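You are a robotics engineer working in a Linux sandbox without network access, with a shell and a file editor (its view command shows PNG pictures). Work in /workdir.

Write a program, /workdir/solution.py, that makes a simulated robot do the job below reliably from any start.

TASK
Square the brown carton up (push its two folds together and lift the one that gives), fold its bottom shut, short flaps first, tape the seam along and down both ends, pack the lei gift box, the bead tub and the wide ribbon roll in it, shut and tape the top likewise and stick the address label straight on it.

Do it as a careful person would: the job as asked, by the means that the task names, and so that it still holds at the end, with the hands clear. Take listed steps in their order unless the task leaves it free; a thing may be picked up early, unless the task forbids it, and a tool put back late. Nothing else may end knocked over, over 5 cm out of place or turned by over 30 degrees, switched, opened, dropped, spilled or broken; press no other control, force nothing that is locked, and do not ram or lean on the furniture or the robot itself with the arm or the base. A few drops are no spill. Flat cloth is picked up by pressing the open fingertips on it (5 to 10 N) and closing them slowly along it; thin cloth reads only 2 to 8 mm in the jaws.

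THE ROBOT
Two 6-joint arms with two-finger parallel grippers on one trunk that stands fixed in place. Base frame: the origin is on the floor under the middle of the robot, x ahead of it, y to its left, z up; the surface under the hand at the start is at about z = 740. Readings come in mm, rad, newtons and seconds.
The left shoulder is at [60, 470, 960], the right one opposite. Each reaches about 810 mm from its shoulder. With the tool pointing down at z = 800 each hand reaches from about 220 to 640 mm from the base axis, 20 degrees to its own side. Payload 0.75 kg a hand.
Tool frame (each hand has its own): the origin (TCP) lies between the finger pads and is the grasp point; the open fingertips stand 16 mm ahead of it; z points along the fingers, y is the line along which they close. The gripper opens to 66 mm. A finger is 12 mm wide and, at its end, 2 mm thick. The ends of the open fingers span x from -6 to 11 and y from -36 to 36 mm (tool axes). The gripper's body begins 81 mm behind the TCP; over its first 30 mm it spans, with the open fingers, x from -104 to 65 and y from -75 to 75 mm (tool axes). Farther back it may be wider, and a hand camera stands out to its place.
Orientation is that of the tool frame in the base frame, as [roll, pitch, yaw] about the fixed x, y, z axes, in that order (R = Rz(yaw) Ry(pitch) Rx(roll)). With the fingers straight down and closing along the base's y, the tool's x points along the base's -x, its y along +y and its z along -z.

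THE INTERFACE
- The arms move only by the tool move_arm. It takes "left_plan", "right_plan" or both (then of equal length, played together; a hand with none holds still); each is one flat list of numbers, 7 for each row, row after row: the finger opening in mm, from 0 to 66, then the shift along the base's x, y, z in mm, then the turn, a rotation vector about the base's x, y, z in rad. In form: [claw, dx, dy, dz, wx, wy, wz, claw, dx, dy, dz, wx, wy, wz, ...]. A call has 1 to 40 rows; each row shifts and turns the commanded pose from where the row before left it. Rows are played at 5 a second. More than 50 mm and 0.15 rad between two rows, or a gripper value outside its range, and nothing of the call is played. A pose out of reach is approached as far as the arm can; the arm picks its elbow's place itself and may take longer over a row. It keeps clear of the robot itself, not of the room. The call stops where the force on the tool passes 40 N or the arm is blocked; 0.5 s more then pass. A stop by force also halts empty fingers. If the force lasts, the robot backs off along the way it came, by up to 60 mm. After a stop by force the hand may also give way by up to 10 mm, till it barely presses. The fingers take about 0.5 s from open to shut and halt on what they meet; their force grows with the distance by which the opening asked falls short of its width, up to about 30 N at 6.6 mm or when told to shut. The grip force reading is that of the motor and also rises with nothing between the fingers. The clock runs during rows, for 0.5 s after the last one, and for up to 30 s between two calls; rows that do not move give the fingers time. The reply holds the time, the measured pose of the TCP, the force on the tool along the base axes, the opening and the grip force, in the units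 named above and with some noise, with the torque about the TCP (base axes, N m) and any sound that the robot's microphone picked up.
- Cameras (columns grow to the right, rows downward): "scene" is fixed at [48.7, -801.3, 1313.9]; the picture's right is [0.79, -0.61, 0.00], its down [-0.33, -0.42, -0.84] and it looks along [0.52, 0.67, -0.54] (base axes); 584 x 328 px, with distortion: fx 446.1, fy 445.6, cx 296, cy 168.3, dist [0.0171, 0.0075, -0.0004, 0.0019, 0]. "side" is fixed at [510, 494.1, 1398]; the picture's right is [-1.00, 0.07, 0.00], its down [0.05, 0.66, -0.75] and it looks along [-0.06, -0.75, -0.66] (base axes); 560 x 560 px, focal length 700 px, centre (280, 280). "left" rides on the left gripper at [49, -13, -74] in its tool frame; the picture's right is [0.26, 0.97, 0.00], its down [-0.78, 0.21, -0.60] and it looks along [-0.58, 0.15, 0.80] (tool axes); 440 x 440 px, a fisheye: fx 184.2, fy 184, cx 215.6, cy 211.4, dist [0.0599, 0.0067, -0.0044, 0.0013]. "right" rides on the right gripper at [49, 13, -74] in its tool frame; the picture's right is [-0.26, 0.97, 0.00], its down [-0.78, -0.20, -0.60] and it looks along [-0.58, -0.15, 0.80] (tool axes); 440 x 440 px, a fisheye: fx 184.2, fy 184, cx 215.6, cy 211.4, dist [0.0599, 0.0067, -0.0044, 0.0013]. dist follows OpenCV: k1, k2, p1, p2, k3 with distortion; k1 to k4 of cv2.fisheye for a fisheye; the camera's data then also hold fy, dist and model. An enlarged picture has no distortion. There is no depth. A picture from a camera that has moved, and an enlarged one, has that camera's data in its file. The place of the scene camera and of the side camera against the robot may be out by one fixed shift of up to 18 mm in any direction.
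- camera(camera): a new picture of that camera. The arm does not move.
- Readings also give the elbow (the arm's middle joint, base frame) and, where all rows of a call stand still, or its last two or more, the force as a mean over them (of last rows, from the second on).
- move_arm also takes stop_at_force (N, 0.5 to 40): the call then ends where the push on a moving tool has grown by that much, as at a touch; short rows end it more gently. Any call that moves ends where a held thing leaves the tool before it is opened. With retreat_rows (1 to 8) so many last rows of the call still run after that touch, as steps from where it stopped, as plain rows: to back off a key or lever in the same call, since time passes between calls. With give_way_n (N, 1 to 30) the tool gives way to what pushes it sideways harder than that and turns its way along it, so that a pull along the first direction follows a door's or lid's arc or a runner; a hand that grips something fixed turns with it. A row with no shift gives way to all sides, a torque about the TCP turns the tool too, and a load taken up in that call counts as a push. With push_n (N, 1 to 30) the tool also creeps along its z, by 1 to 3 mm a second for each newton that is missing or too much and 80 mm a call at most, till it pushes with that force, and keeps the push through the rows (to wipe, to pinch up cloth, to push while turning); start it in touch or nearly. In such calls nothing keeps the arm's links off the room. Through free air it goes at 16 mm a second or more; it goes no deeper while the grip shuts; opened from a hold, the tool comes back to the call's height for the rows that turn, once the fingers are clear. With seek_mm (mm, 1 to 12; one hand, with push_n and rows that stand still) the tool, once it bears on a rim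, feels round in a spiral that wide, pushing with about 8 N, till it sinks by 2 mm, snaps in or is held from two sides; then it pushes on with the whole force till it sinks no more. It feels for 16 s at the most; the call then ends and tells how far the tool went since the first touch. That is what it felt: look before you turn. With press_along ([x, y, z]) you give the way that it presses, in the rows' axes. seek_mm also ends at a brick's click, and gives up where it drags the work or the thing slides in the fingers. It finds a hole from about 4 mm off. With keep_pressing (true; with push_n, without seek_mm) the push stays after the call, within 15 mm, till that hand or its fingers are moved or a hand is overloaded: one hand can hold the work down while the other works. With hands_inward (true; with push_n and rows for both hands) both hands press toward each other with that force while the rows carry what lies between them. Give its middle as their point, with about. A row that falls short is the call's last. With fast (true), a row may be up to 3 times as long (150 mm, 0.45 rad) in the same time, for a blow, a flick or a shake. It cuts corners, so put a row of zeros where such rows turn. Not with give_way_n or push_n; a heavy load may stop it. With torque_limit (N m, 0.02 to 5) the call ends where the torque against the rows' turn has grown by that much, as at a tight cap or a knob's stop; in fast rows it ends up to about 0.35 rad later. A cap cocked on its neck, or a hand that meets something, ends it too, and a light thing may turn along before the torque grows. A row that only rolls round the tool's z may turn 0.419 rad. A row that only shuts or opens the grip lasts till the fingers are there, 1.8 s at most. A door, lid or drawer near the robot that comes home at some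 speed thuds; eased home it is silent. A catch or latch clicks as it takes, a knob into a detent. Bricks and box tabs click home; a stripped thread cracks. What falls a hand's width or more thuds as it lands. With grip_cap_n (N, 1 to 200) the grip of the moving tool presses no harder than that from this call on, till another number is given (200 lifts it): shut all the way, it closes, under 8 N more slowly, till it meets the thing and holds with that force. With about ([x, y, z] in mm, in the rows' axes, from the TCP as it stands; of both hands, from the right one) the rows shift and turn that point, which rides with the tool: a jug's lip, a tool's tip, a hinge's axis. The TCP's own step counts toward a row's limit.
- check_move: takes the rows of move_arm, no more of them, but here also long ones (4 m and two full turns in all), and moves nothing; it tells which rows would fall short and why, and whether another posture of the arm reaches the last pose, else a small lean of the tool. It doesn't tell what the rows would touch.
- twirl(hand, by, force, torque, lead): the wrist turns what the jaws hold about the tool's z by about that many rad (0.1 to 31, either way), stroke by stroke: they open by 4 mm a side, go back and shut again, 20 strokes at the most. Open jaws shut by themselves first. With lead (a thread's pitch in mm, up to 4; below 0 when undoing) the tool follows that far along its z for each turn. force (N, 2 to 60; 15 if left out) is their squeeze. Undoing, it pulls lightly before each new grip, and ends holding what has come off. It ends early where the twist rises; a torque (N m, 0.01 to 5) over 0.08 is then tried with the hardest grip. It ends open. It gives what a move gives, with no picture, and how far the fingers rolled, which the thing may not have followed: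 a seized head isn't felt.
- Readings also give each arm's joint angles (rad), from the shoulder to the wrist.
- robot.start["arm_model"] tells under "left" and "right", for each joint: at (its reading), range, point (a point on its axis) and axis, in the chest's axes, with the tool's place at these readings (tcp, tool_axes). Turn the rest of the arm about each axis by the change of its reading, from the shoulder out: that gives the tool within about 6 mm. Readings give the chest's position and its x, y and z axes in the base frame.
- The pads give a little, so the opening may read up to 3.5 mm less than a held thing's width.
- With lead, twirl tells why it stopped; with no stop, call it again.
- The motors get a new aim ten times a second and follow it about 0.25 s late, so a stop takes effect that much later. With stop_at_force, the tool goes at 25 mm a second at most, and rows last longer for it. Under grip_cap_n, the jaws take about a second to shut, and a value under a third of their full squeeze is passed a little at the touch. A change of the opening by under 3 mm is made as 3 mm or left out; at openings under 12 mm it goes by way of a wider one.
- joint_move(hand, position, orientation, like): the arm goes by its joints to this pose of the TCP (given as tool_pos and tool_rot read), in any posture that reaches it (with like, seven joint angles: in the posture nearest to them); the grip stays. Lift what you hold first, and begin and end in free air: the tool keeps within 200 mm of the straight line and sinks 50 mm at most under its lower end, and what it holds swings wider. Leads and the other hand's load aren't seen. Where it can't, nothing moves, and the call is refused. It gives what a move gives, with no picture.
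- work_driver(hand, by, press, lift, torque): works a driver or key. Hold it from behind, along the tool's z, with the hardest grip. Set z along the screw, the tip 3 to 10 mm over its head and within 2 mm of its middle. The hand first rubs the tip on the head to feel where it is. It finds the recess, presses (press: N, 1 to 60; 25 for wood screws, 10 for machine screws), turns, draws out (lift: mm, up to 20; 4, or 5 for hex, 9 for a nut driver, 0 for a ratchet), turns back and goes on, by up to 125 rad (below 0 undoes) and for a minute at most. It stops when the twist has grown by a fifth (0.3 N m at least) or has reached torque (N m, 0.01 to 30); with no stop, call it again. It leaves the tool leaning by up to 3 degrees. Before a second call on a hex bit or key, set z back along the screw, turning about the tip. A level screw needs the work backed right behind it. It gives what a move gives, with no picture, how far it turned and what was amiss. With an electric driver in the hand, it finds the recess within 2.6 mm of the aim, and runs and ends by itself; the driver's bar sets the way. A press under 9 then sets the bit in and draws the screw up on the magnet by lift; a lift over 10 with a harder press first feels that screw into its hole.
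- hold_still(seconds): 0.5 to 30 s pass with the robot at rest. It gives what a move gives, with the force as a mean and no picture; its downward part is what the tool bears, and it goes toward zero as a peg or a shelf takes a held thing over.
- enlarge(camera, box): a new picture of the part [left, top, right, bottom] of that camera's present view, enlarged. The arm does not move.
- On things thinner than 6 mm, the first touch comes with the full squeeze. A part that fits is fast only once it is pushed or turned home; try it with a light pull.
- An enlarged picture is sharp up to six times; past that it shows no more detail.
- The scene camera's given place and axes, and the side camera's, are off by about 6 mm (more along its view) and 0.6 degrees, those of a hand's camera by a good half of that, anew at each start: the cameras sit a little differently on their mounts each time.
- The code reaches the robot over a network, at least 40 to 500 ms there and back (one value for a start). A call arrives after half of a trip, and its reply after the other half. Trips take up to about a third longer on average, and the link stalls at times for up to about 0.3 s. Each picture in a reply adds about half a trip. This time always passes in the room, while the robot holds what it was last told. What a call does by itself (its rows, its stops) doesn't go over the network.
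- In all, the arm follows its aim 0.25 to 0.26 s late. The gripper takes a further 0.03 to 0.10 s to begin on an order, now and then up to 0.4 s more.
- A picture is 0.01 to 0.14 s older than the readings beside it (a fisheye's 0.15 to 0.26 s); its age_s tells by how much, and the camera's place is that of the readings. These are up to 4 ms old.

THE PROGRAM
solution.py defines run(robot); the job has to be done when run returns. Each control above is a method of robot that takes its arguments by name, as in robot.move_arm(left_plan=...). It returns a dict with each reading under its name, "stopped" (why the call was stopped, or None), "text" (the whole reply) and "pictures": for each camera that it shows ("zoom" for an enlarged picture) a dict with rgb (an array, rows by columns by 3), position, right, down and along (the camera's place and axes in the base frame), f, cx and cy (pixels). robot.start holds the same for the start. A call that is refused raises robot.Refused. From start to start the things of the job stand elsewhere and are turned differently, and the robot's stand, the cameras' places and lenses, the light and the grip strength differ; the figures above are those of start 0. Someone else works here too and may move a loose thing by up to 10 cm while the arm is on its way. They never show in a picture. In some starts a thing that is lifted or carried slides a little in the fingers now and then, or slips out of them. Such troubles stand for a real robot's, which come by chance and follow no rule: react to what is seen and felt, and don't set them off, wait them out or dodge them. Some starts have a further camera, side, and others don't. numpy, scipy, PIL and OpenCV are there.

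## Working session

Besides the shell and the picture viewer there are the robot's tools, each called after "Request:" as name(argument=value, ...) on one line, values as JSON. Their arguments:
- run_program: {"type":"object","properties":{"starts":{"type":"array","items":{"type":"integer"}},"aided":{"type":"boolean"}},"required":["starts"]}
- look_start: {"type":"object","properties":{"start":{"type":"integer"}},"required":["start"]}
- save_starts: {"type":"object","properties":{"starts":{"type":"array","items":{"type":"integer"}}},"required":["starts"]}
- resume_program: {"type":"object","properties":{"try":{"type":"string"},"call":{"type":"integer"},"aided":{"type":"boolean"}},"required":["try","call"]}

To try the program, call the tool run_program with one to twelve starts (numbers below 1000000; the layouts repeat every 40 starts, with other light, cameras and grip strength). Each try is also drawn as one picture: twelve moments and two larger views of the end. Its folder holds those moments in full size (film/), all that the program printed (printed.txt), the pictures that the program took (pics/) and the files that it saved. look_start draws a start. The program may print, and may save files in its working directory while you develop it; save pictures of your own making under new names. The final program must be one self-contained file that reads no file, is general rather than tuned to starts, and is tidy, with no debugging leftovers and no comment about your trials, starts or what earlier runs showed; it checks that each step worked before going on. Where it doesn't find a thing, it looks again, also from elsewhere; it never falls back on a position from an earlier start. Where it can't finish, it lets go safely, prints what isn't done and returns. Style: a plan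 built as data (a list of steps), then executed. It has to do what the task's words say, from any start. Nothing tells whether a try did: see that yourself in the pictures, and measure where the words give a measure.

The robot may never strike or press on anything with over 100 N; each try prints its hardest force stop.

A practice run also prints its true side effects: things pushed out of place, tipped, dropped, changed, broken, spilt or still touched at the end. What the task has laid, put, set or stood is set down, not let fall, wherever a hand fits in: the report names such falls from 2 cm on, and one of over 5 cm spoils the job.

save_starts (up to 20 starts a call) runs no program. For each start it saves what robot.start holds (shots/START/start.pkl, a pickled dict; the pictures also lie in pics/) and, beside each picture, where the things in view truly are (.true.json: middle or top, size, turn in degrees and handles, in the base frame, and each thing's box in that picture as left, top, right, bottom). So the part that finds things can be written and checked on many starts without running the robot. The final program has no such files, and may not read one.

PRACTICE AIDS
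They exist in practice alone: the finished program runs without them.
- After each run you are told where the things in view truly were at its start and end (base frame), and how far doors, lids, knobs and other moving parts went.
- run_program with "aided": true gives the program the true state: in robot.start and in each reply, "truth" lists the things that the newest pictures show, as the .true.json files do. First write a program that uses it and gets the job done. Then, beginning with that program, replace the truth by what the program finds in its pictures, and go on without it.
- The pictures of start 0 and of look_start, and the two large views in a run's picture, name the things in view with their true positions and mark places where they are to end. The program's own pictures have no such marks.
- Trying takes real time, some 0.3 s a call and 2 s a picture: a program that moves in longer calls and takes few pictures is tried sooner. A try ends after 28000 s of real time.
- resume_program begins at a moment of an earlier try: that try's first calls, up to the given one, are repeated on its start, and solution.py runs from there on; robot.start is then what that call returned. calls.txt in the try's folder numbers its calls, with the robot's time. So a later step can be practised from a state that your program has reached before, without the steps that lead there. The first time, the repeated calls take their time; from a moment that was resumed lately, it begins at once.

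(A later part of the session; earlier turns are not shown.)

Request:
run_program(starts=[0,1,2,3,4,5,6,7,9,11], aided=true)

```text
start 0: the program ran to its end; ended at 46 s after 24 calls; force stops 0; side effects: none; picture: runs/121_start0/film.png
truly, at the start (base frame, mm): brown carton middle [479.0, -214.0, 742.0], turned -106.0 degrees; lei gift box middle [385.0, 120.0, 763.0], turned -3.0 degrees; brown carton inside top [436.0, -202.0, 818.0], turned -106.0 degrees; bead tub middle [337.0, 49.0, 767.0], turned -5.0 degrees; wide ribbon roll middle [419.0, 42.0, 764.0], turned -15.0 degrees; address label middle [539.0, 20.0, 815.0], turned -90.0 degrees; brown carton back top flap middle [523.0, -383.0, 751.0], turned to 0.0 degrees (shut 90.0, open 0.0); brown carton back wall middle [438.0, -358.0, 751.0], turned to 178.0 degrees (shut 90.0, open 0.0); brown carton right top flap middle [510.0, -415.0, 744.0], turned to -0.0 degrees (shut 90.0, open 0.0); brown carton right wall middle [428.0, -392.0, 744.0], turned to 2.0 degrees (shut 90.0, open 0.0); brown carton back bottom flap middle [352.0, -334.0, 751.0], turned to 0.0 degrees (shut 90.0, open 0.0); order tray middle [382.0, 80.0, 746.0], turned -5.0 degrees; brown carton right bottom flap middle [346.0, -369.0, 744.0], turned to -0.0 degrees (shut 90.0, open 0.0); brown carton front top flap middle [564.0, -239.0, 742.0], turned to 0.0 degrees (shut 90.0, open 0.0); brown carton left top flap middle [570.0, -204.0, 748.0], turned to 0.0 degrees (shut 90.0, open 0.0); brown carton left wall middle [489.0, -180.0, 748.0], turned to 2.0 degrees (shut 90.0, open 0.0)
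truly, at the end (base frame, mm): brown carton middle [479.0, -214.0, 742.0], turned -106.0 degrees; lei gift box middle [385.0, 120.0, 763.0], turned -3.0 degrees; brown carton inside top [436.0, -202.0, 818.0], turned -106.0 degrees; bead tub middle [337.0, 49.0, 767.0], turned -5.0 degrees; wide ribbon roll middle [419.0, 42.0, 764.0], turned -15.0 degrees; address label middle [539.0, 20.0, 815.0], turned -90.0 degrees; red tape gun middle [439.0, -683.0, 769.0], turned -7.0 degrees; brown carton right top flap middle [510.0, -415.0, 744.0], turned to -0.0 degrees (shut 90.0, open 0.0); brown carton right wall middle [428.0, -392.0, 744.0], turned to 2.0 degrees (shut 90.0, open 0.0); folded teal t-shirt middle [490.0, -1025.0, 771.0], turned -89.0 degrees; folded teal t-shirt middle [500.0, -1021.0, 750.0], turned -91.0 degrees; brown carton back top flap middle [523.0, -383.0, 751.0], turned to 0.0 degrees (shut 90.0, open 0.0); order tray middle [382.0, 80.0, 746.0], turned -5.0 degrees; brown carton right bottom flap middle [346.0, -369.0, 744.0], turned to -0.0 degrees (shut 90.0, open 0.0); brown carton back wall middle [438.0, -358.0, 751.0], turned to 178.0 degrees (shut 90.0, open 0.0); brown carton back bottom flap middle [352.0, -334.0, 751.0], turned to 0.0 degrees (shut 90.0, open 0.0)
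truly, parts that move: brown carton back top flap turns from 90 (shut) to 0 (open) degrees: 0 at the start, 0 to 0 on the way, 0 at the end; brown carton back wall turns from 90 (shut) to 0 (open) degrees: 178 at the start, 178 to 178 on the way, 178 at the end; brown carton right top flap turns from 90 (shut) to 0 (open) degrees: -0 at the start, -0 to -0 on the way, -0 at the end; brown carton right wall turns from 90 (shut) to 0 (open) degrees: 2 at the start, 2 to 2 on the way, 2 at the end; brown carton back bottom flap turns from 90 (shut) to 0 (open) degrees: 0 at the start, 0 to 0 on the way, 0 at the end; brown carton right bottom flap turns from 90 (shut) to 0 (open) degrees: -0 at the start, -0 to -0 on the way, -0 at the end; brown carton front top flap turns from 90 (shut) to 0 (open) degrees: 0 at the start, 0 to 0 on the way, 0 at the end; brown carton left top flap turns from 90 (shut) to 0 (open) degrees: 0 at the start, 0 to 0 on the way, 0 at the end

start 1: the program did not end by itself; ended at 450 s after 168 calls; force stops 0; side effects: order gun is still touched; picture: runs/121_start1/film.png
truly, at the start (base frame, mm): lei gift box middle [406.0, 129.0, 763.0], turned -95.0 degrees; brown carton inside top [432.0, -130.0, 818.0], turned -111.0 degrees; bead tub middle [336.0, 180.0, 767.0], turned -97.0 degrees; wide ribbon roll middle [326.0, 99.0, 764.0], turned -107.0 degrees; address label middle [549.0, 123.0, 815.0], turned -85.0 degrees; order tray middle [366.0, 134.0, 746.0], turned -97.0 degrees; label feeder middle [575.0, 125.0, 777.0], turned -85.0 degrees; brown carton left bottom flap middle [408.0, -82.0, 748.0], turned to 0.0 degrees (shut 90.0, open 0.0); brown carton front bottom flap middle [391.0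, -113.0, 742.0], turned to 0.0 degrees (shut 90.0, open 0.0); brown carton back bottom flap middle [337.0, -253.0, 751.0], turned to 0.0 degrees (shut 90.0, open 0.0); brown carton right bottom flap middle [328.0, -287.0, 744.0], turned to -0.0 degrees (shut 90.0, open 0.0); brown carton left wall middle [487.0, -113.0, 748.0], turned to 2.0 degrees (shut 90.0, open 0.0); brown carton back wall middle [420.0, -285.0, 751.0], turned to 178.0 degrees (shut 90.0, open 0.0); brown carton right wall middle [407.0, -318.0, 744.0], turned to 2.0 degrees (shut 90.0, open 0.0); brown carton left top flap middle [566.0, -144.0, 748.0], turned to 0.0 degrees (shut 90.0, open 0.0)
truly, at the end (base frame, mm): lei gift box middle [406.0, 129.0, 763.0], turned -95.0 degrees; brown carton inside top [435.0, -125.0, 819.0], turned -113.0 degrees; bead tub middle [336.0, 180.0, 767.0], turned -97.0 degrees; wide ribbon roll middle [326.0, 99.0, 764.0], turned -107.0 degrees; address label middle [549.0, 123.0, 815.0], turned -85.0 degrees; red tape gun middle [219.0, -556.0, 754.0], turned 73.0 degrees; order tray middle [366.0, 134.0, 746.0], turned -97.0 degrees; brown carton right bottom flap middle [327.0, -280.0, 744.0], turned to -0.0 degrees (shut 90.0, open 0.0); label feeder middle [575.0, 125.0, 777.0], turned -85.0 degrees; brown carton back bottom flap middle [337.0, -246.0, 751.0], turned to 0.0 degrees (shut 90.0, open 0.0); brown carton right wall middle [406.0, -313.0, 744.0], turned to 2.0 degrees (shut 90.0, open 0.0); brown carton back wall middle [419.0, -280.0, 751.0], turned to 178.0 degrees (shut 90.0, open 0.0)
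truly, parts that move: brown carton left bottom flap turns from 90 (shut) to 0 (open) degrees: 0 at the start, 0 to 0 on the way, 0 at the end; brown carton front bottom flap turns from 90 (shut) to 0 (open) degrees: 0 at the start, 0 to 0 on the way, 0 at the end; brown carton back bottom flap turns from 90 (shut) to 0 (open) degrees: 0 at the start, 0 to 0 on the way, 0 at the end; brown carton right bottom flap turns from 90 (shut) to 0 (open) degrees: -0 at the start, -0 to -0 on the way, -0 at the end; brown carton left wall turns from 90 (shut) to 0 (open) degrees: 2 at the start, 2 to 2 on the way, 2 at the end; brown carton back wall turns from 90 (shut) to 0 (open) degrees: 178 at the start, 178 to 178 on the way, 178 at the end; brown carton right wall turns from 90 (shut) to 0 (open) degrees: 2 at the start, 2 to 2 on the way, 2 at the end; brown carton left top flap turns from 90 (shut) to 0 (open) degrees: 0 at the start, 0 to 0 on the way, 0 at the end
gun: the gun is not in the fingers
gun: the right arm has no room
gun: the right arm has no room
gun: the right arm has no room
gun: the right arm has no room
gun: the right arm has no room
gun: the right arm has no room
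Traceback (most recent call last):
  File "/workdir/src/g_plan.py", line 39, in attempt
    action(job, *arguments)
    ~~~~~~^^^^^^^^^^^^^^^^^
  File "/workdir/src/f_job.py", line 773, in shift_gun
    start = self.set_upright("gun")
  File "/workdir/src/f_job.py", line 230, in set_upright
    self.tip_over(name, hand)
    ~~~~~~~~~~~~~^^^^^^^^^^^^
  File "/workdir/src/f_job.py", line 212, in tip_over
    over, grasp, *rolled, away = self.room.choose(hand, path, options, abs(options.T - (34, 0, 0, 0)) @ (1, 3, 1, 0) / 100)
                                 ~~~~~~~~~~~~~~~~^^^^^^^^^^^^^^^^^^^^^^^^^^^^^^^^^^^^^^^^^^^^^^^^^^^^^^^^^^^^^^^^^^^^^^^^^^
  File "/workdir/dev/main.py", line 69, in choose
    o=_choose(s,hand,*a,**k)
  File "/workdir/src/c_room.py", line 224, in choose
    self.bear(strains()[best], f"{hand} arm")
    ~~~~~~~~~^^^^^^^^^^^^^^^^^^^^^^^^^^^^^^^^
  File "/workdir/src/c_room.py", line 167, in bear
    raise Trouble(f"the {what} has no room")
b_arm.Trouble: the right arm has no room

During handling of the above exception, another exception occurred:

Traceback (most recent call last):
  File "/workdir/dev/main.py", line 121, in g
    try: f(robot)
         ~^^^^^^^
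  File "solution.py", line 26, in run
    if not attempt(job,'gun',Job.shift_gun,job.gun_place,30): break
           ~~~~~~~^^^^^^^^^^^^^^^^^^^^^^^^^^^^^^^^^^^^^^^^^^
  File "/workdir/src/g_plan.py", line 42, in attempt
    note("trouble", trouble)
    ~~~~^^^^^^^^^^^^^^^^^^^^
  File "/workdir/src/b_arm.py", line 21, in note
    def note(*a): return HOOK[0](*a)
                         ~~~~~~~^^^^
  File "/workdir/dev/main.py", line 61, in hook
    if G.troubles>G.patience: raise KeyboardInterrupt
                              ^^^^^^^^^^^^^^^^^^^^^^^
KeyboardInterrupt

start 2: the program ran to its end; ended at 187 s after 82 calls; force stops 0; side effects: none; picture: runs/121_start2/film.png
truly, at the start (base frame, mm): brown carton middle [445.0, -125.0, 742.0], turned -90.0 degrees; lei gift box middle [400.0, 144.0, 763.0], turned -115.0 degrees; brown carton inside top [400.0, -125.0, 818.0], turned -90.0 degrees; bead tub middle [352.0, 215.0, 767.0], turned -117.0 degrees; wide ribbon roll middle [315.0, 142.0, 764.0], turned -127.0 degrees; address label middle [539.0, 120.0, 815.0], turned -90.0 degrees; order tray middle [364.0, 162.0, 746.0], turned -117.0 degrees; label feeder middle [565.0, 120.0, 777.0], turned -90.0 degrees; brown carton left bottom flap middle [360.0, -90.0, 748.0], turned to 0.0 degrees (shut 90.0, open 0.0); brown carton front bottom flap middle [356.0, -125.0, 742.0], turned to 0.0 degrees (shut 90.0, open 0.0); brown carton left wall middle [445.0, -90.0, 748.0], turned to 2.0 degrees (shut 90.0, open 0.0); brown carton back bottom flap middle [356.0, -275.0, 751.0], turned to 0.0 degrees (shut 90.0, open 0.0); brown carton left top flap middle [530.0, -90.0, 748.0], turned to 0.0 degrees (shut 90.0, open 0.0); brown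 carton back wall middle [445.0, -275.0, 751.0], turned to 178.0 degrees (shut 90.0, open 0.0); brown carton front top flap middle [534.0, -125.0, 742.0], turned to 0.0 degrees (shut 90.0, open 0.0); brown carton back top flap middle [534.0, -275.0, 751.0], turned to 0.0 degrees (shut 90.0, open 0.0)
truly, at the end (base frame, mm): brown carton middle [445.0, -125.0, 742.0], turned -90.0 degrees; lei gift box middle [400.0, 144.0, 763.0], turned -115.0 degrees; brown carton inside top [400.0, -125.0, 818.0], turned -90.0 degrees; bead tub middle [352.0, 215.0, 767.0], turned -117.0 degrees; wide ribbon roll middle [315.0, 142.0, 764.0], turned -127.0 degrees; address label middle [539.0, 120.0, 815.0], turned -90.0 degrees; red tape gun middle [395.0, -725.0, 769.0], turned -7.0 degrees; folded teal t-shirt middle [490.0, -925.0, 771.0], turned -89.0 degrees; order tray middle [364.0, 162.0, 746.0], turned -117.0 degrees; folded teal t-shirt middle [500.0, -921.0, 750.0], turned -91.0 degrees; label feeder middle [565.0, 120.0, 777.0], turned -90.0 degrees; brown carton right wall middle [445.0, -310.0, 744.0], turned to 2.0 degrees (shut 90.0, open 0.0); brown carton right bottom flap middle [360.0, -310.0, 744.0], turned to -0.0 degrees (shut 90.0, open 0.0)
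truly, parts that move: brown carton left bottom flap turns from 90 (shut) to 0 (open) degrees: 0 at the start, 0 to 0 on the way, 0 at the end; brown carton front bottom flap turns from 90 (shut) to 0 (open) degrees: 0 at the start, 0 to 0 on the way, 0 at the end; brown carton left wall turns from 90 (shut) to 0 (open) degrees: 2 at the start, 2 to 2 on the way, 2 at the end; brown carton back bottom flap turns from 90 (shut) to 0 (open) degrees: 0 at the start, 0 to 0 on the way, 0 at the end; brown carton left top flap turns from 90 (shut) to 0 (open) degrees: 0 at the start, 0 to 0 on the way, 0 at the end; brown carton back wall turns from 90 (shut) to 0 (open) degrees: 178 at the start, 178 to 178 on the way, 178 at the end; brown carton front top flap turns from 90 (shut) to 0 (open) degrees: 0 at the start, 0 to 0 on the way, 0 at the end; brown carton back top flap turns from 90 (shut) to 0 (open) degrees: 0 at the start, 0 to 0 on the way, 0 at the end

start 3: the program ran to its end; ended at 180 s after 89 calls; force stops 0; side effects: none; picture: runs/121_start3/film.png
truly, at the start (base frame, mm): lei gift box middle [455.0, 159.0, 763.0], turned -95.0 degrees; brown carton inside top [433.0, -96.0, 818.0], turned -103.0 degrees; bead tub middle [386.0, 209.0, 767.0], turned -97.0 degrees; wide ribbon roll middle [376.0, 128.0, 764.0], turned -107.0 degrees; address label middle [605.0, 178.0, 815.0], turned -73.0 degrees; brown carton front bottom flap middle [390.0, -86.0, 742.0], turned to 0.0 degrees (shut 90.0, open 0.0); brown carton left bottom flap middle [401.0, -53.0, 748.0], turned to 0.0 degrees (shut 90.0, open 0.0); brown carton back bottom flap middle [356.0, -233.0, 751.0], turned to 0.0 degrees (shut 90.0, open 0.0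); brown carton left wall middle [484.0, -72.0, 748.0], turned to 2.0 degrees (shut 90.0, open 0.0); brown carton right bottom flap middle [352.0, -268.0, 744.0], turned to -0.0 degrees (shut 90.0, open 0.0); brown carton back wall middle [443.0, -252.0, 751.0], turned to 178.0 degrees (shut 90.0, open 0.0); brown carton right wall middle [435.0, -287.0, 744.0], turned to 2.0 degrees (shut 90.0, open 0.0); brown carton left top flap middle [567.0, -91.0, 748.0], turned to 0.0 degrees (shut 90.0, open 0.0); brown carton front top flap middle [563.0, -126.0, 742.0], turned to 0.0 degrees (shut 90.0, open 0.0); order tray middle [415.0, 163.0, 746.0], turned -97.0 degrees; brown carton back top flap middle [530.0, -272.0, 751.0], turned to 0.0 degrees (shut 90.0, open 0.0)
truly, at the end (base frame, mm): lei gift box middle [455.0, 159.0, 763.0], turned -95.0 degrees; brown carton inside top [433.0, -96.0, 818.0], turned -103.0 degrees; bead tub middle [386.0, 209.0, 767.0], turned -97.0 degrees; wide ribbon roll middle [376.0, 128.0, 764.0], turned -107.0 degrees; address label middle [605.0, 178.0, 815.0], turned -73.0 degrees; red tape gun middle [493.0, -693.0, 769.0], turned -10.0 degrees; folded teal t-shirt middle [540.0, -876.0, 771.0], turned -89.0 degrees; folded teal t-shirt middle [550.0, -872.0, 750.0], turned -92.0 degrees; order tray middle [415.0, 163.0, 746.0], turned -97.0 degrees; label feeder middle [630.0, 186.0, 777.0], turned -73.0 degrees; brown carton right top flap middle [518.0, -305.0, 744.0], turned to -0.0 degrees (shut 90.0, open 0.0); brown carton right wall middle [435.0, -287.0, 744.0], turned to 2.0 degrees (shut 90.0, open 0.0)
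truly, parts that move: brown carton front bottom flap turns from 90 (shut) to 0 (open) degrees: 0 at the start, 0 to 0 on the way, 0 at the end; brown carton left bottom flap turns from 90 (shut) to 0 (open) degrees: 0 at the start, 0 to 0 on the way, 0 at the end; brown carton back bottom flap turns from 90 (shut) to 0 (open) degrees: 0 at the start, 0 to 0 on the way, 0 at the end; brown carton left wall turns from 90 (shut) to 0 (open) degrees: 2 at the start, 2 to 2 on the way, 2 at the end; brown carton right bottom flap turns from 90 (shut) to 0 (open) degrees: -0 at the start, -0 to -0 on the way, -0 at the end; brown carton back wall turns from 90 (shut) to 0 (open) degrees: 178 at the start, 178 to 178 on the way, 178 at the end; brown carton right wall turns from 90 (shut) to 0 (open) degrees: 2 at the start, 2 to 2 on the way, 2 at the end; brown carton left top flap turns from 90 (shut) to 0 (open) degrees: 0 at the start, 0 to 0 on the way, 0 at the end

start 4: the program ran to its end; ended at 452 s after 206 calls; force stops 0; side effects: none; picture: runs/121_start4/film.png
truly, at the start (base frame, mm): brown carton middle [368.0, -68.0, 742.0], turned -109.0 degrees; lei gift box middle [330.0, 128.0, 763.0], turned 180.0 degrees; brown carton inside top [326.0, -54.0, 818.0], turned -109.0 degrees; bead tub middle [374.0, 202.0, 767.0], turned 178.0 degrees; wide ribbon roll middle [292.0, 205.0, 764.0], turned 168.0 degrees; address label middle [526.0, 146.0, 815.0], turned -77.0 degrees; order tray middle [331.0, 168.0, 746.0], turned 178.0 degrees; brown carton left wall middle [380.0, -35.0, 748.0], turned to 2.0 degrees (shut 90.0, open 0.0); brown carton back wall middle [320.0, -210.0, 751.0], turned to 178.0 degrees (shut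 90.0, open 0.0); brown carton front bottom flap middle [284.0, -40.0, 742.0], turned to 0.0 degrees (shut 90.0, open 0.0); brown carton left bottom flap middle [299.0, -8.0, 748.0], turned to 0.0 degrees (shut 90.0, open 0.0); brown carton back bottom flap middle [236.0, -182.0, 751.0], turned to 0.0 degrees (shut 90.0, open 0.0); brown carton front top flap middle [453.0, -97.0, 742.0], turned to 0.0 degrees (shut 90.0, open 0.0); brown carton left top flap middle [460.0, -62.0, 748.0], turned to 0.0 degrees (shut 90.0, open 0.0); brown carton back top flap middle [405.0, -239.0, 751.0], turned to 0.0 degrees (shut 90.0, open 0.0); brown carton right wall middle [309.0, -244.0, 744.0], turned to 2.0 degrees (shut 90.0, open 0.0)
truly, at the end (base frame, mm): lei gift box middle [327.0, 130.0, 763.0], turned 179.0 degrees; brown carton inside top [326.0, -54.0, 818.0], turned -109.0 degrees; bead tub middle [373.0, 203.0, 767.0], turned 177.0 degrees; wide ribbon roll middle [272.0, 231.0, 768.0], turned -176.0 degrees; address label middle [526.0, 146.0, 815.0], turned -77.0 degrees; red tape gun middle [417.0, -534.0, 769.0], turned -15.0 degrees; brown carton right top flap middle [390.0, -271.0, 744.0], turned to -0.0 degrees (shut 90.0, open 0.0); order tray middle [329.0, 171.0, 746.0], turned 177.0 degrees; brown carton back top flap middle [405.0, -239.0, 751.0], turned to 0.0 degrees (shut 90.0, open 0.0); brown carton right wall middle [309.0, -244.0, 744.0], turned to 2.0 degrees (shut 90.0, open 0.0); label feeder middle [552.0, 151.0, 777.0], turned -77.0 degrees; brown carton back wall middle [320.0, -210.0, 751.0], turned to 178.0 degrees (shut 90.0, open 0.0); brown carton right bottom flap middle [229.0, -216.0, 744.0], turned to -0.0 degrees (shut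 90.0, open 0.0); brown carton back bottom flap middle [236.0, -182.0, 751.0], turned to 0.0 degrees (shut 90.0, open 0.0); folded teal t-shirt middle [450.0, -921.0, 750.0], turned -91.0 degrees; folded teal t-shirt middle [440.0, -925.0, 771.0], turned -89.0 degrees
truly, parts that move: brown carton left wall turns from 90 (shut) to 0 (open) degrees: 2 at the start, 2 to 2 on the way, 2 at the end; brown carton back wall turns from 90 (shut) to 0 (open) degrees: 178 at the start, 178 to 178 on the way, 178 at the end; brown carton front bottom flap turns from 90 (shut) to 0 (open) degrees: 0 at the start, 0 to 0 on the way, 0 at the end; brown carton left bottom flap turns from 90 (shut) to 0 (open) degrees: 0 at the start, 0 to 0 on the way, 0 at the end; brown carton back bottom flap turns from 90 (shut) to 0 (open) degrees: 0 at the start, 0 to 0 on the way, 0 at the end; brown carton front top flap turns from 90 (shut) to 0 (open) degrees: 0 at the start, 0 to 0 on the way, 0 at the end; brown carton left top flap turns from 90 (shut) to 0 (open) degrees: 0 at the start, 0 to 0 on the way, 0 at the end; brown carton back top flap turns from 90 (shut) to 0 (open) degrees: 0 at the start, 0 to 0 on the way, 0 at the end

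start 5: the program did not end by itself; ended at 837 s after 275 calls; force stops 0; side effects: order gun on the floor; picture: runs/121_start5/film.png
truly, at the start (base frame, mm): brown carton middle [457.0, -86.0, 742.0], turned -90.0 degrees; lei gift box middle [465.0, 178.0, 763.0], turned -91.0 degrees; brown carton inside top [412.0, -86.0, 818.0], turned -90.0 degrees; bead tub middle [393.0, 224.0, 767.0], turned -93.0 degrees; wide ribbon roll middle [388.0, 143.0, 764.0], turned -103.0 degrees; address label middle [596.0, 155.0, 815.0], turned -74.0 degrees; brown carton left bottom flap middle [372.0, -51.0, 748.0], turned to 0.0 degrees (shut 90.0, open 0.0); brown carton front bottom flap middle [368.0, -86.0, 742.0], turned to 0.0 degrees (shut 90.0, open 0.0); brown carton left wall middle [457.0, -51.0, 748.0], turned to 2.0 degrees (shut 90.0, open 0.0); brown carton back bottom flap middle [367.0, -236.0, 751.0], turned to 0.0 degrees (shut 90.0, open 0.0); order tray middle [425.0, 181.0, 746.0], turned -93.0 degrees; brown carton back wall middle [456.0, -236.0, 751.0], turned to 178.0 degrees (shut 90.0, open 0.0); brown carton right bottom flap middle [371.0, -271.0, 744.0], turned to -0.0 degrees (shut 90.0, open 0.0); brown carton left top flap middle [542.0, -51.0, 748.0], turned to 0.0 degrees (shut 90.0, open 0.0); brown carton front top flap middle [546.0, -87.0, 742.0], turned to 0.0 degrees (shut 90.0, open 0.0); brown carton right wall middle [456.0, -271.0, 744.0], turned to 2.0 degrees (shut 90.0, open 0.0)
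truly, at the end (base frame, mm): brown carton middle [457.0, -86.0, 742.0], turned -90.0 degrees; lei gift box middle [465.0, 178.0, 763.0], turned -91.0 degrees; brown carton inside top [412.0, -86.0, 818.0], turned -90.0 degrees; bead tub middle [393.0, 224.0, 767.0], turned -93.0 degrees; wide ribbon roll middle [388.0, 143.0, 764.0], turned -103.0 degrees; address label middle [596.0, 155.0, 815.0], turned -74.0 degrees; order tray middle [425.0, 181.0, 746.0], turned -93.0 degrees; label feeder middle [621.0, 162.0, 777.0], turned -74.0 degrees
truly, parts that move: brown carton left bottom flap turns from 90 (shut) to 0 (open) degrees: 0 at the start, 0 to 0 on the way, 0 at the end; brown carton front bottom flap turns from 90 (shut) to 0 (open) degrees: 0 at the start, 0 to 0 on the way, 0 at the end; brown carton left wall turns from 90 (shut) to 0 (open) degrees: 2 at the start, 2 to 2 on the way, 2 at the end; brown carton back bottom flap turns from 90 (shut) to 0 (open) degrees: 0 at the start, 0 to 0 on the way, 0 at the end; brown carton back wall turns from 90 (shut) to 0 (open) degrees: 178 at the start, 178 to 178 on the way, 178 at the end; brown carton right bottom flap turns from 90 (shut) to 0 (open) degrees: -0 at the start, -0 to -0 on the way, -0 at the end; brown carton left top flap turns from 90 (shut) to 0 (open) degrees: 0 at the start, 0 to 0 on the way, 0 at the end; brown carton front top flap turns from 90 (shut) to 0 (open) degrees: 0 at the start, 0 to 0 on the way, 0 at the end
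gun: the gun is not to be seen
gun: the right arm has no room
gun: the gun is not to be seen
gun: the gun is not to be seen
gun: the gun is not to be seen
gun: the gun is not to be seen
gun: the gun is not to be seen
Traceback (most recent call last):
  File "/workdir/src/g_plan.py", line 39, in attempt
    action(job, *arguments)
    ~~~~~~^^^^^^^^^^^^^^^^^
  File "/workdir/src/f_job.py", line 773, in shift_gun
    start = self.set_upright("gun")
  File "/workdir/src/f_job.py", line 228, in set_upright
    if name in self.room.things and upright(pose) or upright(pose := self.eyes.seek(name, hand)):
                                                                     ~~~~~~~~~~~~~~^^^^^^^^^^^^
  File "/workdir/src/e_eyes.py", line 316, in seek
    raise Trouble(f"the {name} is not to be seen")
b_arm.Trouble: the gun is not to be seen

During handling of the above exception, another exception occurred:

Traceback (most recent call last):
  File "/workdir/dev/main.py", line 121, in g
    try: f(robot)
         ~^^^^^^^
  File "solution.py", line 26, in run
    if not attempt(job,'gun',Job.shift_gun,job.gun_place,30): break
           ~~~~~~~^^^^^^^^^^^^^^^^^^^^^^^^^^^^^^^^^^^^^^^^^^
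  File "/workdir/src/g_plan.py", line 42, in attempt
    note("trouble", trouble)
    ~~~~^^^^^^^^^^^^^^^^^^^^
  File "/workdir/src/b_arm.py", line 21, in note
    def note(*a): return HOOK[0](*a)
                         ~~~~~~~^^^^
  File "/workdir/dev/main.py", line 61, in hook
    if G.troubles>G.patience: raise KeyboardInterrupt
                              ^^^^^^^^^^^^^^^^^^^^^^^
KeyboardInterrupt

start 6: the program did not end by itself; ended at 488 s after 174 calls; force stops 1, the hardest at 64 N; side effects: order gun is still touched; picture: runs/121_start6/film.png
truly, at the start (base frame, mm): brown carton middle [473.0, -192.0, 742.0], turned -89.0 degrees; lei gift box middle [387.0, 115.0, 763.0], turned 5.0 degrees; brown carton inside top [428.0, -192.0, 818.0], turned -89.0 degrees; bead tub middle [348.0, 38.0, 767.0], turned 3.0 degrees; wide ribbon roll middle [430.0, 42.0, 764.0], turned -7.0 degrees; address label middle [549.0, 78.0, 815.0], turned -95.0 degrees; brown carton back bottom flap middle [386.0, -343.0, 751.0], turned to 0.0 degrees (shut 90.0, open 0.0); brown carton front bottom flap middle [384.0, -193.0, 742.0], turned to 0.0 degrees (shut 90.0, open 0.0); brown carton right bottom flap middle [390.0, -378.0, 744.0], turned to -0.0 degrees (shut 90.0, open 0.0); brown carton left bottom flap middle [388.0, -158.0, 748.0], turned to 0.0 degrees (shut 90.0, open 0.0); brown carton back wall middle [475.0, -342.0, 751.0], turned to 178.0 degrees (shut 90.0, open 0.0); brown carton right wall middle [475.0, -377.0, 744.0], turned to 2.0 degrees (shut 90.0, open 0.0); brown carton left wall middle [473.0, -157.0, 748.0], turned to 2.0 degrees (shut 90.0, open 0.0); order tray middle [389.0, 75.0, 746.0], turned 3.0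 degrees; brown carton back top flap middle [564.0, -341.0, 751.0], turned to 0.0 degrees (shut 90.0, open 0.0); brown carton front top flap middle [562.0, -191.0, 742.0], turned to 0.0 degrees (shut 90.0, open 0.0)
truly, at the end (base frame, mm): brown carton middle [473.0, -192.0, 742.0], turned -89.0 degrees; lei gift box middle [387.0, 115.0, 763.0], turned 5.0 degrees; brown carton inside top [428.0, -192.0, 818.0], turned -89.0 degrees; bead tub middle [348.0, 38.0, 767.0], turned 3.0 degrees; wide ribbon roll middle [430.0, 42.0, 764.0], turned -7.0 degrees; address label middle [549.0, 78.0, 815.0], turned -95.0 degrees; red tape gun middle [219.0, -564.0, 753.0], turned -176.0 degrees; order tray middle [389.0, 75.0, 746.0], turned 3.0 degrees; brown carton back bottom flap middle [386.0, -343.0, 751.0], turned to 0.0 degrees (shut 90.0, open 0.0); brown carton right bottom flap middle [390.0, -378.0, 744.0], turned to -0.0 degrees (shut 90.0, open 0.0); label feeder middle [575.0, 75.0, 777.0], turned -95.0 degrees; brown carton front bottom flap middle [384.0, -193.0, 742.0], turned to 0.0 degrees (shut 90.0, open 0.0); brown carton back wall middle [475.0, -342.0, 751.0], turned to 178.0 degrees (shut 90.0, open 0.0); brown carton right wall middle [475.0, -377.0, 744.0], turned to 2.0 degrees (shut 90.0, open 0.0); brown carton left bottom flap middle [388.0, -158.0, 748.0], turned to 0.0 degrees (shut 90.0, open 0.0)
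truly, parts that move: brown carton back bottom flap turns from 90 (shut) to 0 (open) degrees: 0 at the start, 0 to 0 on the way, 0 at the end; brown carton front bottom flap turns from 90 (shut) to 0 (open) degrees: 0 at the start, 0 to 0 on the way, 0 at the end; brown carton right bottom flap turns from 90 (shut) to 0 (open) degrees: -0 at the start, -0 to -0 on the way, -0 at the end; brown carton left bottom flap turns from 90 (shut) to 0 (open) degrees: 0 at the start, 0 to 0 on the way, 0 at the end; brown carton back wall turns from 90 (shut) to 0 (open) degrees: 178 at the start, 178 to 178 on the way, 178 at the end; brown carton right wall turns from 90 (shut) to 0 (open) degrees: 2 at the start, 2 to 2 on the way, 2 at the end; brown carton left wall turns from 90 (shut) to 0 (open) degrees: 2 at the start, 2 to 2 on the way, 2 at the end; brown carton back top flap turns from 90 (shut) to 0 (open) degrees: 0 at the start, 0 to 0 on the way, 0 at the end
gun: the gun is not in the fingers
gun: the right arm has no room
gun: the right arm has no room
gun: the right arm has no room
gun: a move ended early: stopped in row 7 (right hand): the force on the tool passed its limit at 64 N (the readings are from after the stop); the commanded pose is now the measured one
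gun: the right arm has no room
gun: the right arm has no room
Traceback (most recent call last):
  File "/workdir/src/g_plan.py", line 39, in attempt
    action(job, *arguments)
    ~~~~~~^^^^^^^^^^^^^^^^^
  File "/workdir/src/f_job.py", line 773, in shift_gun
    start = self.set_upright("gun")
  File "/workdir/src/f_job.py", line 230, in set_upright
    self.tip_over(name, hand)
    ~~~~~~~~~~~~~^^^^^^^^^^^^
  File "/workdir/src/f_job.py", line 212, in tip_over
    over, grasp, *rolled, away = self.room.choose(hand, path, options, abs(options.T - (34, 0, 0, 0)) @ (1, 3, 1, 0) / 100)
                                 ~~~~~~~~~~~~~~~~^^^^^^^^^^^^^^^^^^^^^^^^^^^^^^^^^^^^^^^^^^^^^^^^^^^^^^^^^^^^^^^^^^^^^^^^^^
  File "/workdir/dev/main.py", line 69, in choose
    o=_choose(s,hand,*a,**k)
  File "/workdir/src/c_room.py", line 224, in choose
    self.bear(strains()[best], f"{hand} arm")
    ~~~~~~~~~^^^^^^^^^^^^^^^^^^^^^^^^^^^^^^^^
  File "/workdir/src/c_room.py", line 167, in bear
    raise Trouble(f"the {what} has no room")
b_arm.Trouble: the right arm has no room

During handling of the above exception, another exception occurred:

Traceback (most recent call last):
  File "/workdir/dev/main.py", line 121, in g
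    try: f(robot)
         ~^^^^^^^
  File "solution.py", line 26, in run
    if not attempt(job,'gun',Job.shift_gun,job.gun_place,30): break
           ~~~~~~~^^^^^^^^^^^^^^^^^^^^^^^^^^^^^^^^^^^^^^^^^^
  File "/workdir/src/g_plan.py", line 42, in attempt
    note("trouble", trouble)
    ~~~~^^^^^^^^^^^^^^^^^^^^
  File "/workdir/src/b_arm.py", line 21, in note
    def note(*a): return HOOK[0](*a)
                         ~~~~~~~^^^^
  File "/workdir/dev/main.py", line 61, in hook
    if G.troubles>G.patience: raise KeyboardInterrupt
                              ^^^^^^^^^^^^^^^^^^^^^^^
KeyboardInterrupt

start 7: the program did not end by itself; ended at 603 s after 199 calls; force stops 0; side effects: order gun on the floor; picture: runs/121_start7/film.png
truly, at the start (base frame, mm): lei gift box middle [382.0, 195.0, 763.0], turned -1.0 degrees; brown carton inside top [383.0, -63.0, 818.0], turned -102.0 degrees; bead tub middle [337.0, 122.0, 767.0], turned -3.0 degrees; wide ribbon roll middle [419.0, 118.0, 764.0], turned -13.0 degrees; address label middle [551.0, 183.0, 815.0], turned -107.0 degrees; order tray middle [380.0, 155.0, 746.0], turned -3.0 degrees; brown carton back bottom flap middle [309.0, -201.0, 751.0], turned to 0.0 degrees (shut 90.0, open 0.0); brown carton left bottom flap middle [351.0, -21.0, 748.0], turned to 0.0 degrees (shut 90.0, open 0.0); brown carton front bottom flap middle [339.0, -54.0, 742.0], turned to 0.0 degrees (shut 90.0, open 0.0); brown carton back wall middle [396.0, -219.0, 751.0], turned to 178.0 degrees (shut 90.0, open 0.0); brown carton right bottom flap middle [305.0, -236.0, 744.0], turned to -0.0 degrees (shut 90.0, open 0.0); brown carton left wall middle [434.0, -38.0, 748.0], turned to 2.0 degrees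 (shut 90.0, open 0.0); brown carton right wall middle [388.0, -254.0, 744.0], turned to 2.0 degrees (shut 90.0, open 0.0); label feeder middle [576.0, 176.0, 777.0], turned -107.0 degrees; brown carton back top flap middle [483.0, -238.0, 751.0], turned to 0.0 degrees (shut 90.0, open 0.0); brown carton front top flap middle [513.0, -91.0, 742.0], turned to 0.0 degrees (shut 90.0, open 0.0)
truly, at the end (base frame, mm): lei gift box middle [382.0, 195.0, 763.0], turned -1.0 degrees; brown carton inside top [383.0, -63.0, 818.0], turned -102.0 degrees; bead tub middle [337.0, 122.0, 767.0], turned -3.0 degrees; wide ribbon roll middle [419.0, 118.0, 764.0], turned -13.0 degrees; address label middle [551.0, 183.0, 815.0], turned -107.0 degrees; order tray middle [380.0, 155.0, 746.0], turned -3.0 degrees; label feeder middle [576.0, 176.0, 777.0], turned -107.0 degrees; brown carton right bottom flap middle [305.0, -236.0, 744.0], turned to -0.0 degrees (shut 90.0, open 0.0); brown carton back bottom flap middle [309.0, -201.0, 751.0], turned to 0.0 degrees (shut 90.0, open 0.0); brown carton right wall middle [388.0, -254.0, 744.0], turned to 2.0 degrees (shut 90.0, open 0.0); brown carton back wall middle [396.0, -219.0, 751.0], turned to 178.0 degrees (shut 90.0, open 0.0); brown carton left bottom flap middle [351.0, -21.0, 748.0], turned to 0.0 degrees (shut 90.0, open 0.0); brown carton right top flap middle [471.0, -271.0, 744.0], turned to -0.0 degrees (shut 90.0, open 0.0)
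truly, parts that move: brown carton back bottom flap turns from 90 (shut) to 0 (open) degrees: 0 at the start, 0 to 0 on the way, 0 at the end; brown carton left bottom flap turns from 90 (shut) to 0 (open) degrees: 0 at the start, 0 to 0 on the way, 0 at the end; brown carton front bottom flap turns from 90 (shut) to 0 (open) degrees: 0 at the start, 0 to 0 on the way, 0 at the end; brown carton back wall turns from 90 (shut) to 0 (open) degrees: 178 at the start, 178 to 178 on the way, 178 at the end; brown carton right bottom flap turns from 90 (shut) to 0 (open) degrees: -0 at the start, -0 to -0 on the way, -0 at the end; brown carton left wall turns from 90 (shut) to 0 (open) degrees: 2 at the start, 2 to 2 on the way, 2 at the end; brown carton right wall turns from 90 (shut) to 0 (open) degrees: 2 at the start, 2 to 2 on the way, 2 at the end; brown carton back top flap turns from 90 (shut) to 0 (open) degrees: 0 at the start, 0 to 0 on the way, 0 at the end
gun: the right arm has no room
gun: the right arm has no room
gun: the right arm has no room
gun: the right arm has no room
gun: the right arm has no room
gun: the gun is not to be seen
gun: the right arm has no room
Traceback (most recent call last):
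  File "/workdir/src/g_plan.py", line 39, in attempt
    action(job, *arguments)
    ~~~~~~^^^^^^^^^^^^^^^^^
  File "/workdir/src/f_job.py", line 777, in shift_gun
    way = self.gun_way(start, goal)
  File "/workdir/src/f_job.py", line 769, in gun_way
    raise Trouble("the gun has no room")
b_arm.Trouble: the gun has no room

During handling of the above exception, another exception occurred:

Traceback (most recent call last):
  File "/workdir/dev/main.py", line 121, in g
    try: f(robot)
         ~^^^^^^^
  File "solution.py", line 26, in run
    if not attempt(job,'gun',Job.shift_gun,job.gun_place,30): break
           ~~~~~~~^^^^^^^^^^^^^^^^^^^^^^^^^^^^^^^^^^^^^^^^^^
  File "/workdir/src/g_plan.py", line 42, in attempt
    note("trouble", trouble)
    ~~~~^^^^^^^^^^^^^^^^^^^^
  File "/workdir/src/b_arm.py", line 21, in note
    def note(*a): return HOOK[0](*a)
                         ~~~~~~~^^^^
  File "/workdir/dev/main.py", line 61, in hook
    if G.troubles>G.patience: raise KeyboardInterrupt
                              ^^^^^^^^^^^^^^^^^^^^^^^
KeyboardInterrupt

start 9: the program did not end by itself; ended at 680 s after 250 calls; force stops 0; side effects: none; picture: runs/121_start9/film.png
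truly, at the start (base frame, mm): brown carton middle [404.0, -215.0, 742.0], turned -110.0 degrees; lei gift box middle [386.0, 109.0, 763.0], turned -96.0 degrees; brown carton inside top [362.0, -200.0, 818.0], turned -110.0 degrees; bead tub middle [318.0, 161.0, 767.0], turned -98.0 degrees; wide ribbon roll middle [306.0, 80.0, 764.0], turned -108.0 degrees; address label middle [508.0, 86.0, 815.0], turned -72.0 degrees; brown carton left wall middle [416.0, -182.0, 748.0], turned to 2.0 degrees (shut 90.0, open 0.0); brown carton front bottom flap middle [320.0, -185.0, 742.0], turned to 0.0 degrees (shut 90.0, open 0.0); brown carton left bottom flap middle [336.0, -153.0, 748.0], turned to 0.0 degrees (shut 90.0, open 0.0); brown carton back wall middle [352.0, -356.0, 751.0], turned to 178.0 degrees (shut 90.0, open 0.0); brown carton front top flap middle [487.0, -246.0, 742.0], turned to 0.0 degrees (shut 90.0, open 0.0); brown carton left top flap middle [495.0, -211.0, 748.0], turned to 0.0 degrees (shut 90.0, open 0.0); brown carton back bottom flap middle [269.0, -326.0, 751.0], turned to 0.0 degrees (shut 90.0, open 0.0); brown carton back top flap middle [436.0, -386.0, 751.0], turned to 0.0 degrees (shut 90.0, open 0.0); brown carton right top flap middle [420.0, -418.0, 744.0], turned to -0.0 degrees (shut 90.0, open 0.0); order tray middle [346.0, 115.0, 746.0], turned -98.0 degrees
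truly, at the end (base frame, mm): lei gift box middle [386.0, 109.0, 763.0], turned -96.0 degrees; brown carton inside top [323.0, -128.0, 818.0], turned -96.0 degrees; bead tub middle [318.0, 161.0, 767.0], turned -98.0 degrees; wide ribbon roll middle [306.0, 80.0, 764.0], turned -108.0 degrees; address label middle [508.0, 86.0, 815.0], turned -72.0 degrees; red tape gun middle [251.0, -642.0, 781.0], turned -5.0 degrees; brown carton back bottom flap middle [264.0, -272.0, 751.0], turned to -0.5 degrees (shut 90.0, open 0.0); order tray middle [346.0, 115.0, 746.0], turned -98.0 degrees; brown carton back wall middle [352.0, -281.0, 751.0], turned to 178.0 degrees (shut 90.0, open 0.0); brown carton right top flap middle [433.0, -325.0, 745.0], turned to 0.5 degrees (shut 90.0, open 0.0); label feeder middle [532.0, 94.0, 777.0], turned -72.0 degrees; brown carton back top flap middle [440.0, -291.0, 751.0], turned to -0.1 degrees (shut 90.0, open 0.0); brown carton front bottom flap middle [279.0, -123.0, 742.0], turned to 0.7 degrees (shut 90.0, open 0.0)
truly, parts that move: brown carton left wall turns from 90 (shut) to 0 (open) degrees: 2 at the start, 2 to 2 on the way, 2 at the end; brown carton front bottom flap turns from 90 (shut) to 0 (open) degrees: 0 at the start, 0 to 0.7 on the way, 0.7 at the end; brown carton left bottom flap turns from 90 (shut) to 0 (open) degrees: 0 at the start, -0.3 to 0 on the way, -0.3 at the end; brown carton back wall turns from 90 (shut) to 0 (open) degrees: 178 at the start, 178 to 178 on the way, 178 at the end; brown carton front top flap turns from 90 (shut) to 0 (open) degrees: 0 at the start, 0 to 0 on the way, 0 at the end; brown carton left top flap turns from 90 (shut) to 0 (open) degrees: 0 at the start, 0 to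 0 on the way, 0 at the end; brown carton back bottom flap turns from 90 (shut) to 0 (open) degrees: 0 at the start, -0.5 to 0 on the way, -0.5 at the end; brown carton back top flap turns from 90 (shut) to 0 (open) degrees: 0 at the start, -0.1 to 0 on the way, -0.1 at the end
gun: the right arm has no room
gun: the right arm has no room
gun: the right arm has no room
gun: the gun is not in the fingers
gun: the right arm has no room
gun: the right arm has no room
gun: the right arm has no room
Traceback (most recent call last):
  File "/workdir/src/g_plan.py", line 39, in attempt
    action(job, *arguments)
    ~~~~~~^^^^^^^^^^^^^^^^^
  File "/workdir/src/f_job.py", line 773, in shift_gun
    start = self.set_upright("gun")
  File "/workdir/src/f_job.py", line 230, in set_upright
    self.tip_over(name, hand)
    ~~~~~~~~~~~~~^^^^^^^^^^^^
  File "/workdir/src/f_job.py", line 212, in tip_over
    over, grasp, *rolled, away = self.room.choose(hand, path, options, abs(options.T - (34, 0, 0, 0)) @ (1, 3, 1, 0) / 100)
                                 ~~~~~~~~~~~~~~~~^^^^^^^^^^^^^^^^^^^^^^^^^^^^^^^^^^^^^^^^^^^^^^^^^^^^^^^^^^^^^^^^^^^^^^^^^^
  File "/workdir/dev/main.py", line 69, in choose
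    o=_choose(s,hand,*a,**k)
  File "/workdir/src/c_room.py", line 224, in choose
    self.bear(strains()[best], f"{hand} arm")
    ~~~~~~~~~^^^^^^^^^^^^^^^^^^^^^^^^^^^^^^^^
  File "/workdir/src/c_room.py", line 167, in bear
    raise Trouble(f"the {what} has no room")
b_arm.Trouble: the right arm has no room

During handling of the above exception, another exception occurred:

Traceback (most recent call last):
  File "/workdir/dev/main.py", line 121, in g
    try: f(robot)
         ~^^^^^^^
  File "solution.py", line 26, in run
    if not attempt(job,'gun',Job.shift_gun,job.gun_place,30): break
           ~~~~~~~^^^^^^^^^^^^^^^^^^^^^^^^^^^^^^^^^^^^^^^^^^
  File "/workdir/src/g_plan.py", line 42, in attempt
    note("trouble", trouble)
    ~~~~^^^^^^^^^^^^^^^^^^^^
  File "/workdir/src/b_arm.py", line 21, in note
    def note(*a): return HOOK[0](*a)
                         ~~~~~~~^^^^
  File "/workdir/dev/main.py", line 61, in hook
    if G.troubles>G.patience: raise KeyboardInterrupt
                              ^^^^^^^^^^^^^^^^^^^^^^^
KeyboardInterrupt

start 11: the program did not end by itself; ended at 526 s after 190 calls; force stops 6, the hardest at 74 N; side effects: order gun is still touched; picture: runs/121_start11/film.png
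truly, at the start (base frame, mm): brown carton middle [483.0, -246.0, 742.0], turned -105.0 degrees; lei gift box middle [314.0, 44.0, 763.0], turned 100.0 degrees; brown carton inside top [440.0, -235.0, 818.0], turned -105.0 degrees; bead tub middle [394.0, 12.0, 767.0], turned 98.0 degrees; wide ribbon roll middle [383.0, 94.0, 764.0], turned 88.0 degrees; address label middle [528.0, 13.0, 815.0], turned -60.0 degrees; brown carton back bottom flap middle [359.0, -368.0, 751.0], turned to 0.0 degrees (shut 90.0, open 0.0); brown carton front bottom flap middle [397.0, -223.0, 742.0], turned to 0.0 degrees (shut 90.0, open 0.0); brown carton left bottom flap middle [409.0, -190.0, 748.0], turned to 0.0 degrees (shut 90.0, open 0.0); brown carton back wall middle [445.0, -391.0, 751.0], turned to 178.0 degrees (shut 90.0, open 0.0); brown carton left wall middle [492.0, -212.0, 748.0], turned to 2.0 degrees (shut 90.0, open 0.0); brown carton back top flap middle [531.0, -413.0, 751.0], turned to 0.0 degrees (shut 90.0, open 0.0); order tray middle [354.0, 49.0, 746.0], turned 98.0 degrees; brown carton front top flap middle [569.0, -268.0, 742.0], turned to 0.0 degrees (shut 90.0, open 0.0); brown carton left top flap middle [574.0, -233.0, 748.0], turned to 0.0 degrees (shut 90.0, open 0.0); label feeder middle [550.0, 26.0, 777.0], turned -60.0 degrees
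truly, at the end (base frame, mm): brown carton middle [486.0, -244.0, 746.0], turned -105.0 degrees; lei gift box middle [314.0, 44.0, 763.0], turned 100.0 degrees; brown carton inside top [442.0, -235.0, 822.0], turned -105.0 degrees; bead tub middle [394.0, 12.0, 767.0], turned 98.0 degrees; wide ribbon roll middle [383.0, 94.0, 764.0], turned 88.0 degrees; address label middle [528.0, 13.0, 815.0], turned -60.0 degrees; red tape gun middle [288.0, -509.0, 767.0], turned 21.0 degrees; brown carton back bottom flap middle [361.0, -365.0, 749.0], turned to 0.5 degrees (shut 90.0, open 0.0); brown carton back wall middle [447.0, -389.0, 750.0], turned to 178.0 degrees (shut 90.0, open 0.0); brown carton back top flap middle [532.0, -412.0, 750.0], turned to -0.5 degrees (shut 90.0, open 0.0); brown carton front bottom flap middle [401.0, -220.0, 746.0], turned to 1.0 degrees (shut 90.0, open 0.0); order tray middle [354.0, 49.0, 746.0], turned 98.0 degrees; brown carton left bottom flap middle [413.0, -188.0, 754.0], turned to -1.0 degrees (shut 90.0, open 0.0); label feeder middle [550.0, 26.0, 777.0], turned -60.0 degrees; brown carton left wall middle [495.0, -210.0, 753.0], turned to 2.0 degrees (shut 90.0, open 0.0); brown carton front top flap middle [572.0, -267.0, 746.0], turned to -0.0 degrees (shut 90.0, open 0.0)
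truly, parts that move: brown carton back bottom flap turns from 90 (shut) to 0 (open) degrees: 0 at the start, 0 to 0.6 on the way, 0.5 at the end; brown carton front bottom flap turns from 90 (shut) to 0 (open) degrees: 0 at the start, 0 to 1.1 on the way, 1 at the end; brown carton left bottom flap turns from 90 (shut) to 0 (open) degrees: 0 at the start, -1.1 to 0.1 on the way, -1 at the end; brown carton back wall turns from 90 (shut) to 0 (open) degrees: 178 at the start, 178 to 178 on the way, 178 at the end; brown carton left wall turns from 90 (shut) to 0 (open) degrees: 2 at the start, 2 to 2 on the way, 2 at the end; brown carton back top flap turns from 90 (shut) to 0 (open) degrees: 0 at the start, -0.7 to 0 on the way, -0.5 at the end; brown carton front top flap turns from 90 (shut) to 0 (open) degrees: 0 at the start, 0 to 0 on the way, -0 at the end; brown carton left top flap turns from 90 (shut) to 0 (open) degrees: 0 at the start, 0 to 0.1 on the way, 0.1 at the end
 in row 1 (right hand): the force on the tool passed its limit at 48 N (the readings are from after the stop); the commanded pose is now the measured one
gun: the gun is not in the fingers
gun: a move ended early: stopped in row 7 (right hand): the force on the tool passed its limit at 74 N (the readings are from after the stop); the commanded pose is now the measured one
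Traceback (most recent call last):
  File "/workdir/src/g_plan.py", line 39, in attempt
    action(job, *arguments)
    ~~~~~~^^^^^^^^^^^^^^^^^
  File "/workdir/src/f_job.py", line 773, in shift_gun
    start = self.set_upright("gun")
  File "/workdir/src/f_job.py", line 230, in set_upright
    self.tip_over(name, hand)
    ~~~~~~~~~~~~~^^^^^^^^^^^^
  File "/workdir/src/f_job.py", line 216, in tip_over
    if arms.squeeze(hand, 200 if name == "gun" else 10) < 12:
       ~~~~~~~~~~~~^^^^^^^^^^^^^^^^^^^^^^^^^^^^^^^^^^^^
  File "/workdir/src/b_arm.py", line 277, in squeeze
    self.play({hand: [arm.order(replace(arm.aim, grip=0))] * 6}, grip_cap_n=force)
    ~~~~~~~~~^^^^^^^^^^^^^^^^^^^^^^^^^^^^^^^^^^^^^^^^^^^^^^^^^^^^^^^^^^^^^^^^^^^^^
  File "/workdir/src/b_arm.py", line 211, in play
    done = self.after_stop(reply["stopped"], orders)
  File "/workdir/src/b_arm.py", line 233, in after_stop
    raise Trouble("a move ended early: " + why)
b_arm.Trouble: a move ended early: stopped in row 2 (right hand): the force on the tool passed its limit at 46 N (the readings are from after the stop); the commanded pose is now the measured one

During handling of the above exception, another exception occurred:

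Traceback (most recent call last):
  File "/workdir/dev/main.py", line 121, in g
    try: f(robot)
         ~^^^^^^^
  File "solution.py", line 26, in run
    if not attempt(job,'gun',Job.shift_gun,job.gun_place,30): break
           ~~~~~~~^^^^^^^^^^^^^^^^^^^^^^^^^^^^^^^^^^^^^^^^^^
  File "/workdir/src/g_plan.py", line 42, in attempt
    note("trouble", trouble)
    ~~~~^^^^^^^^^^^^^^^^^^^^
  File "/workdir/src/b_arm.py", line 21, in note
    def note(*a): return HOOK[0](*a)
                         ~~~~~~~^^^^
  File "/workdir/dev/main.py", line 61, in hook
    if G.troubles>G.patience: raise KeyboardInterrupt
                              ^^^^^^^^^^^^^^^^^^^^^^^
KeyboardInterrupt
```

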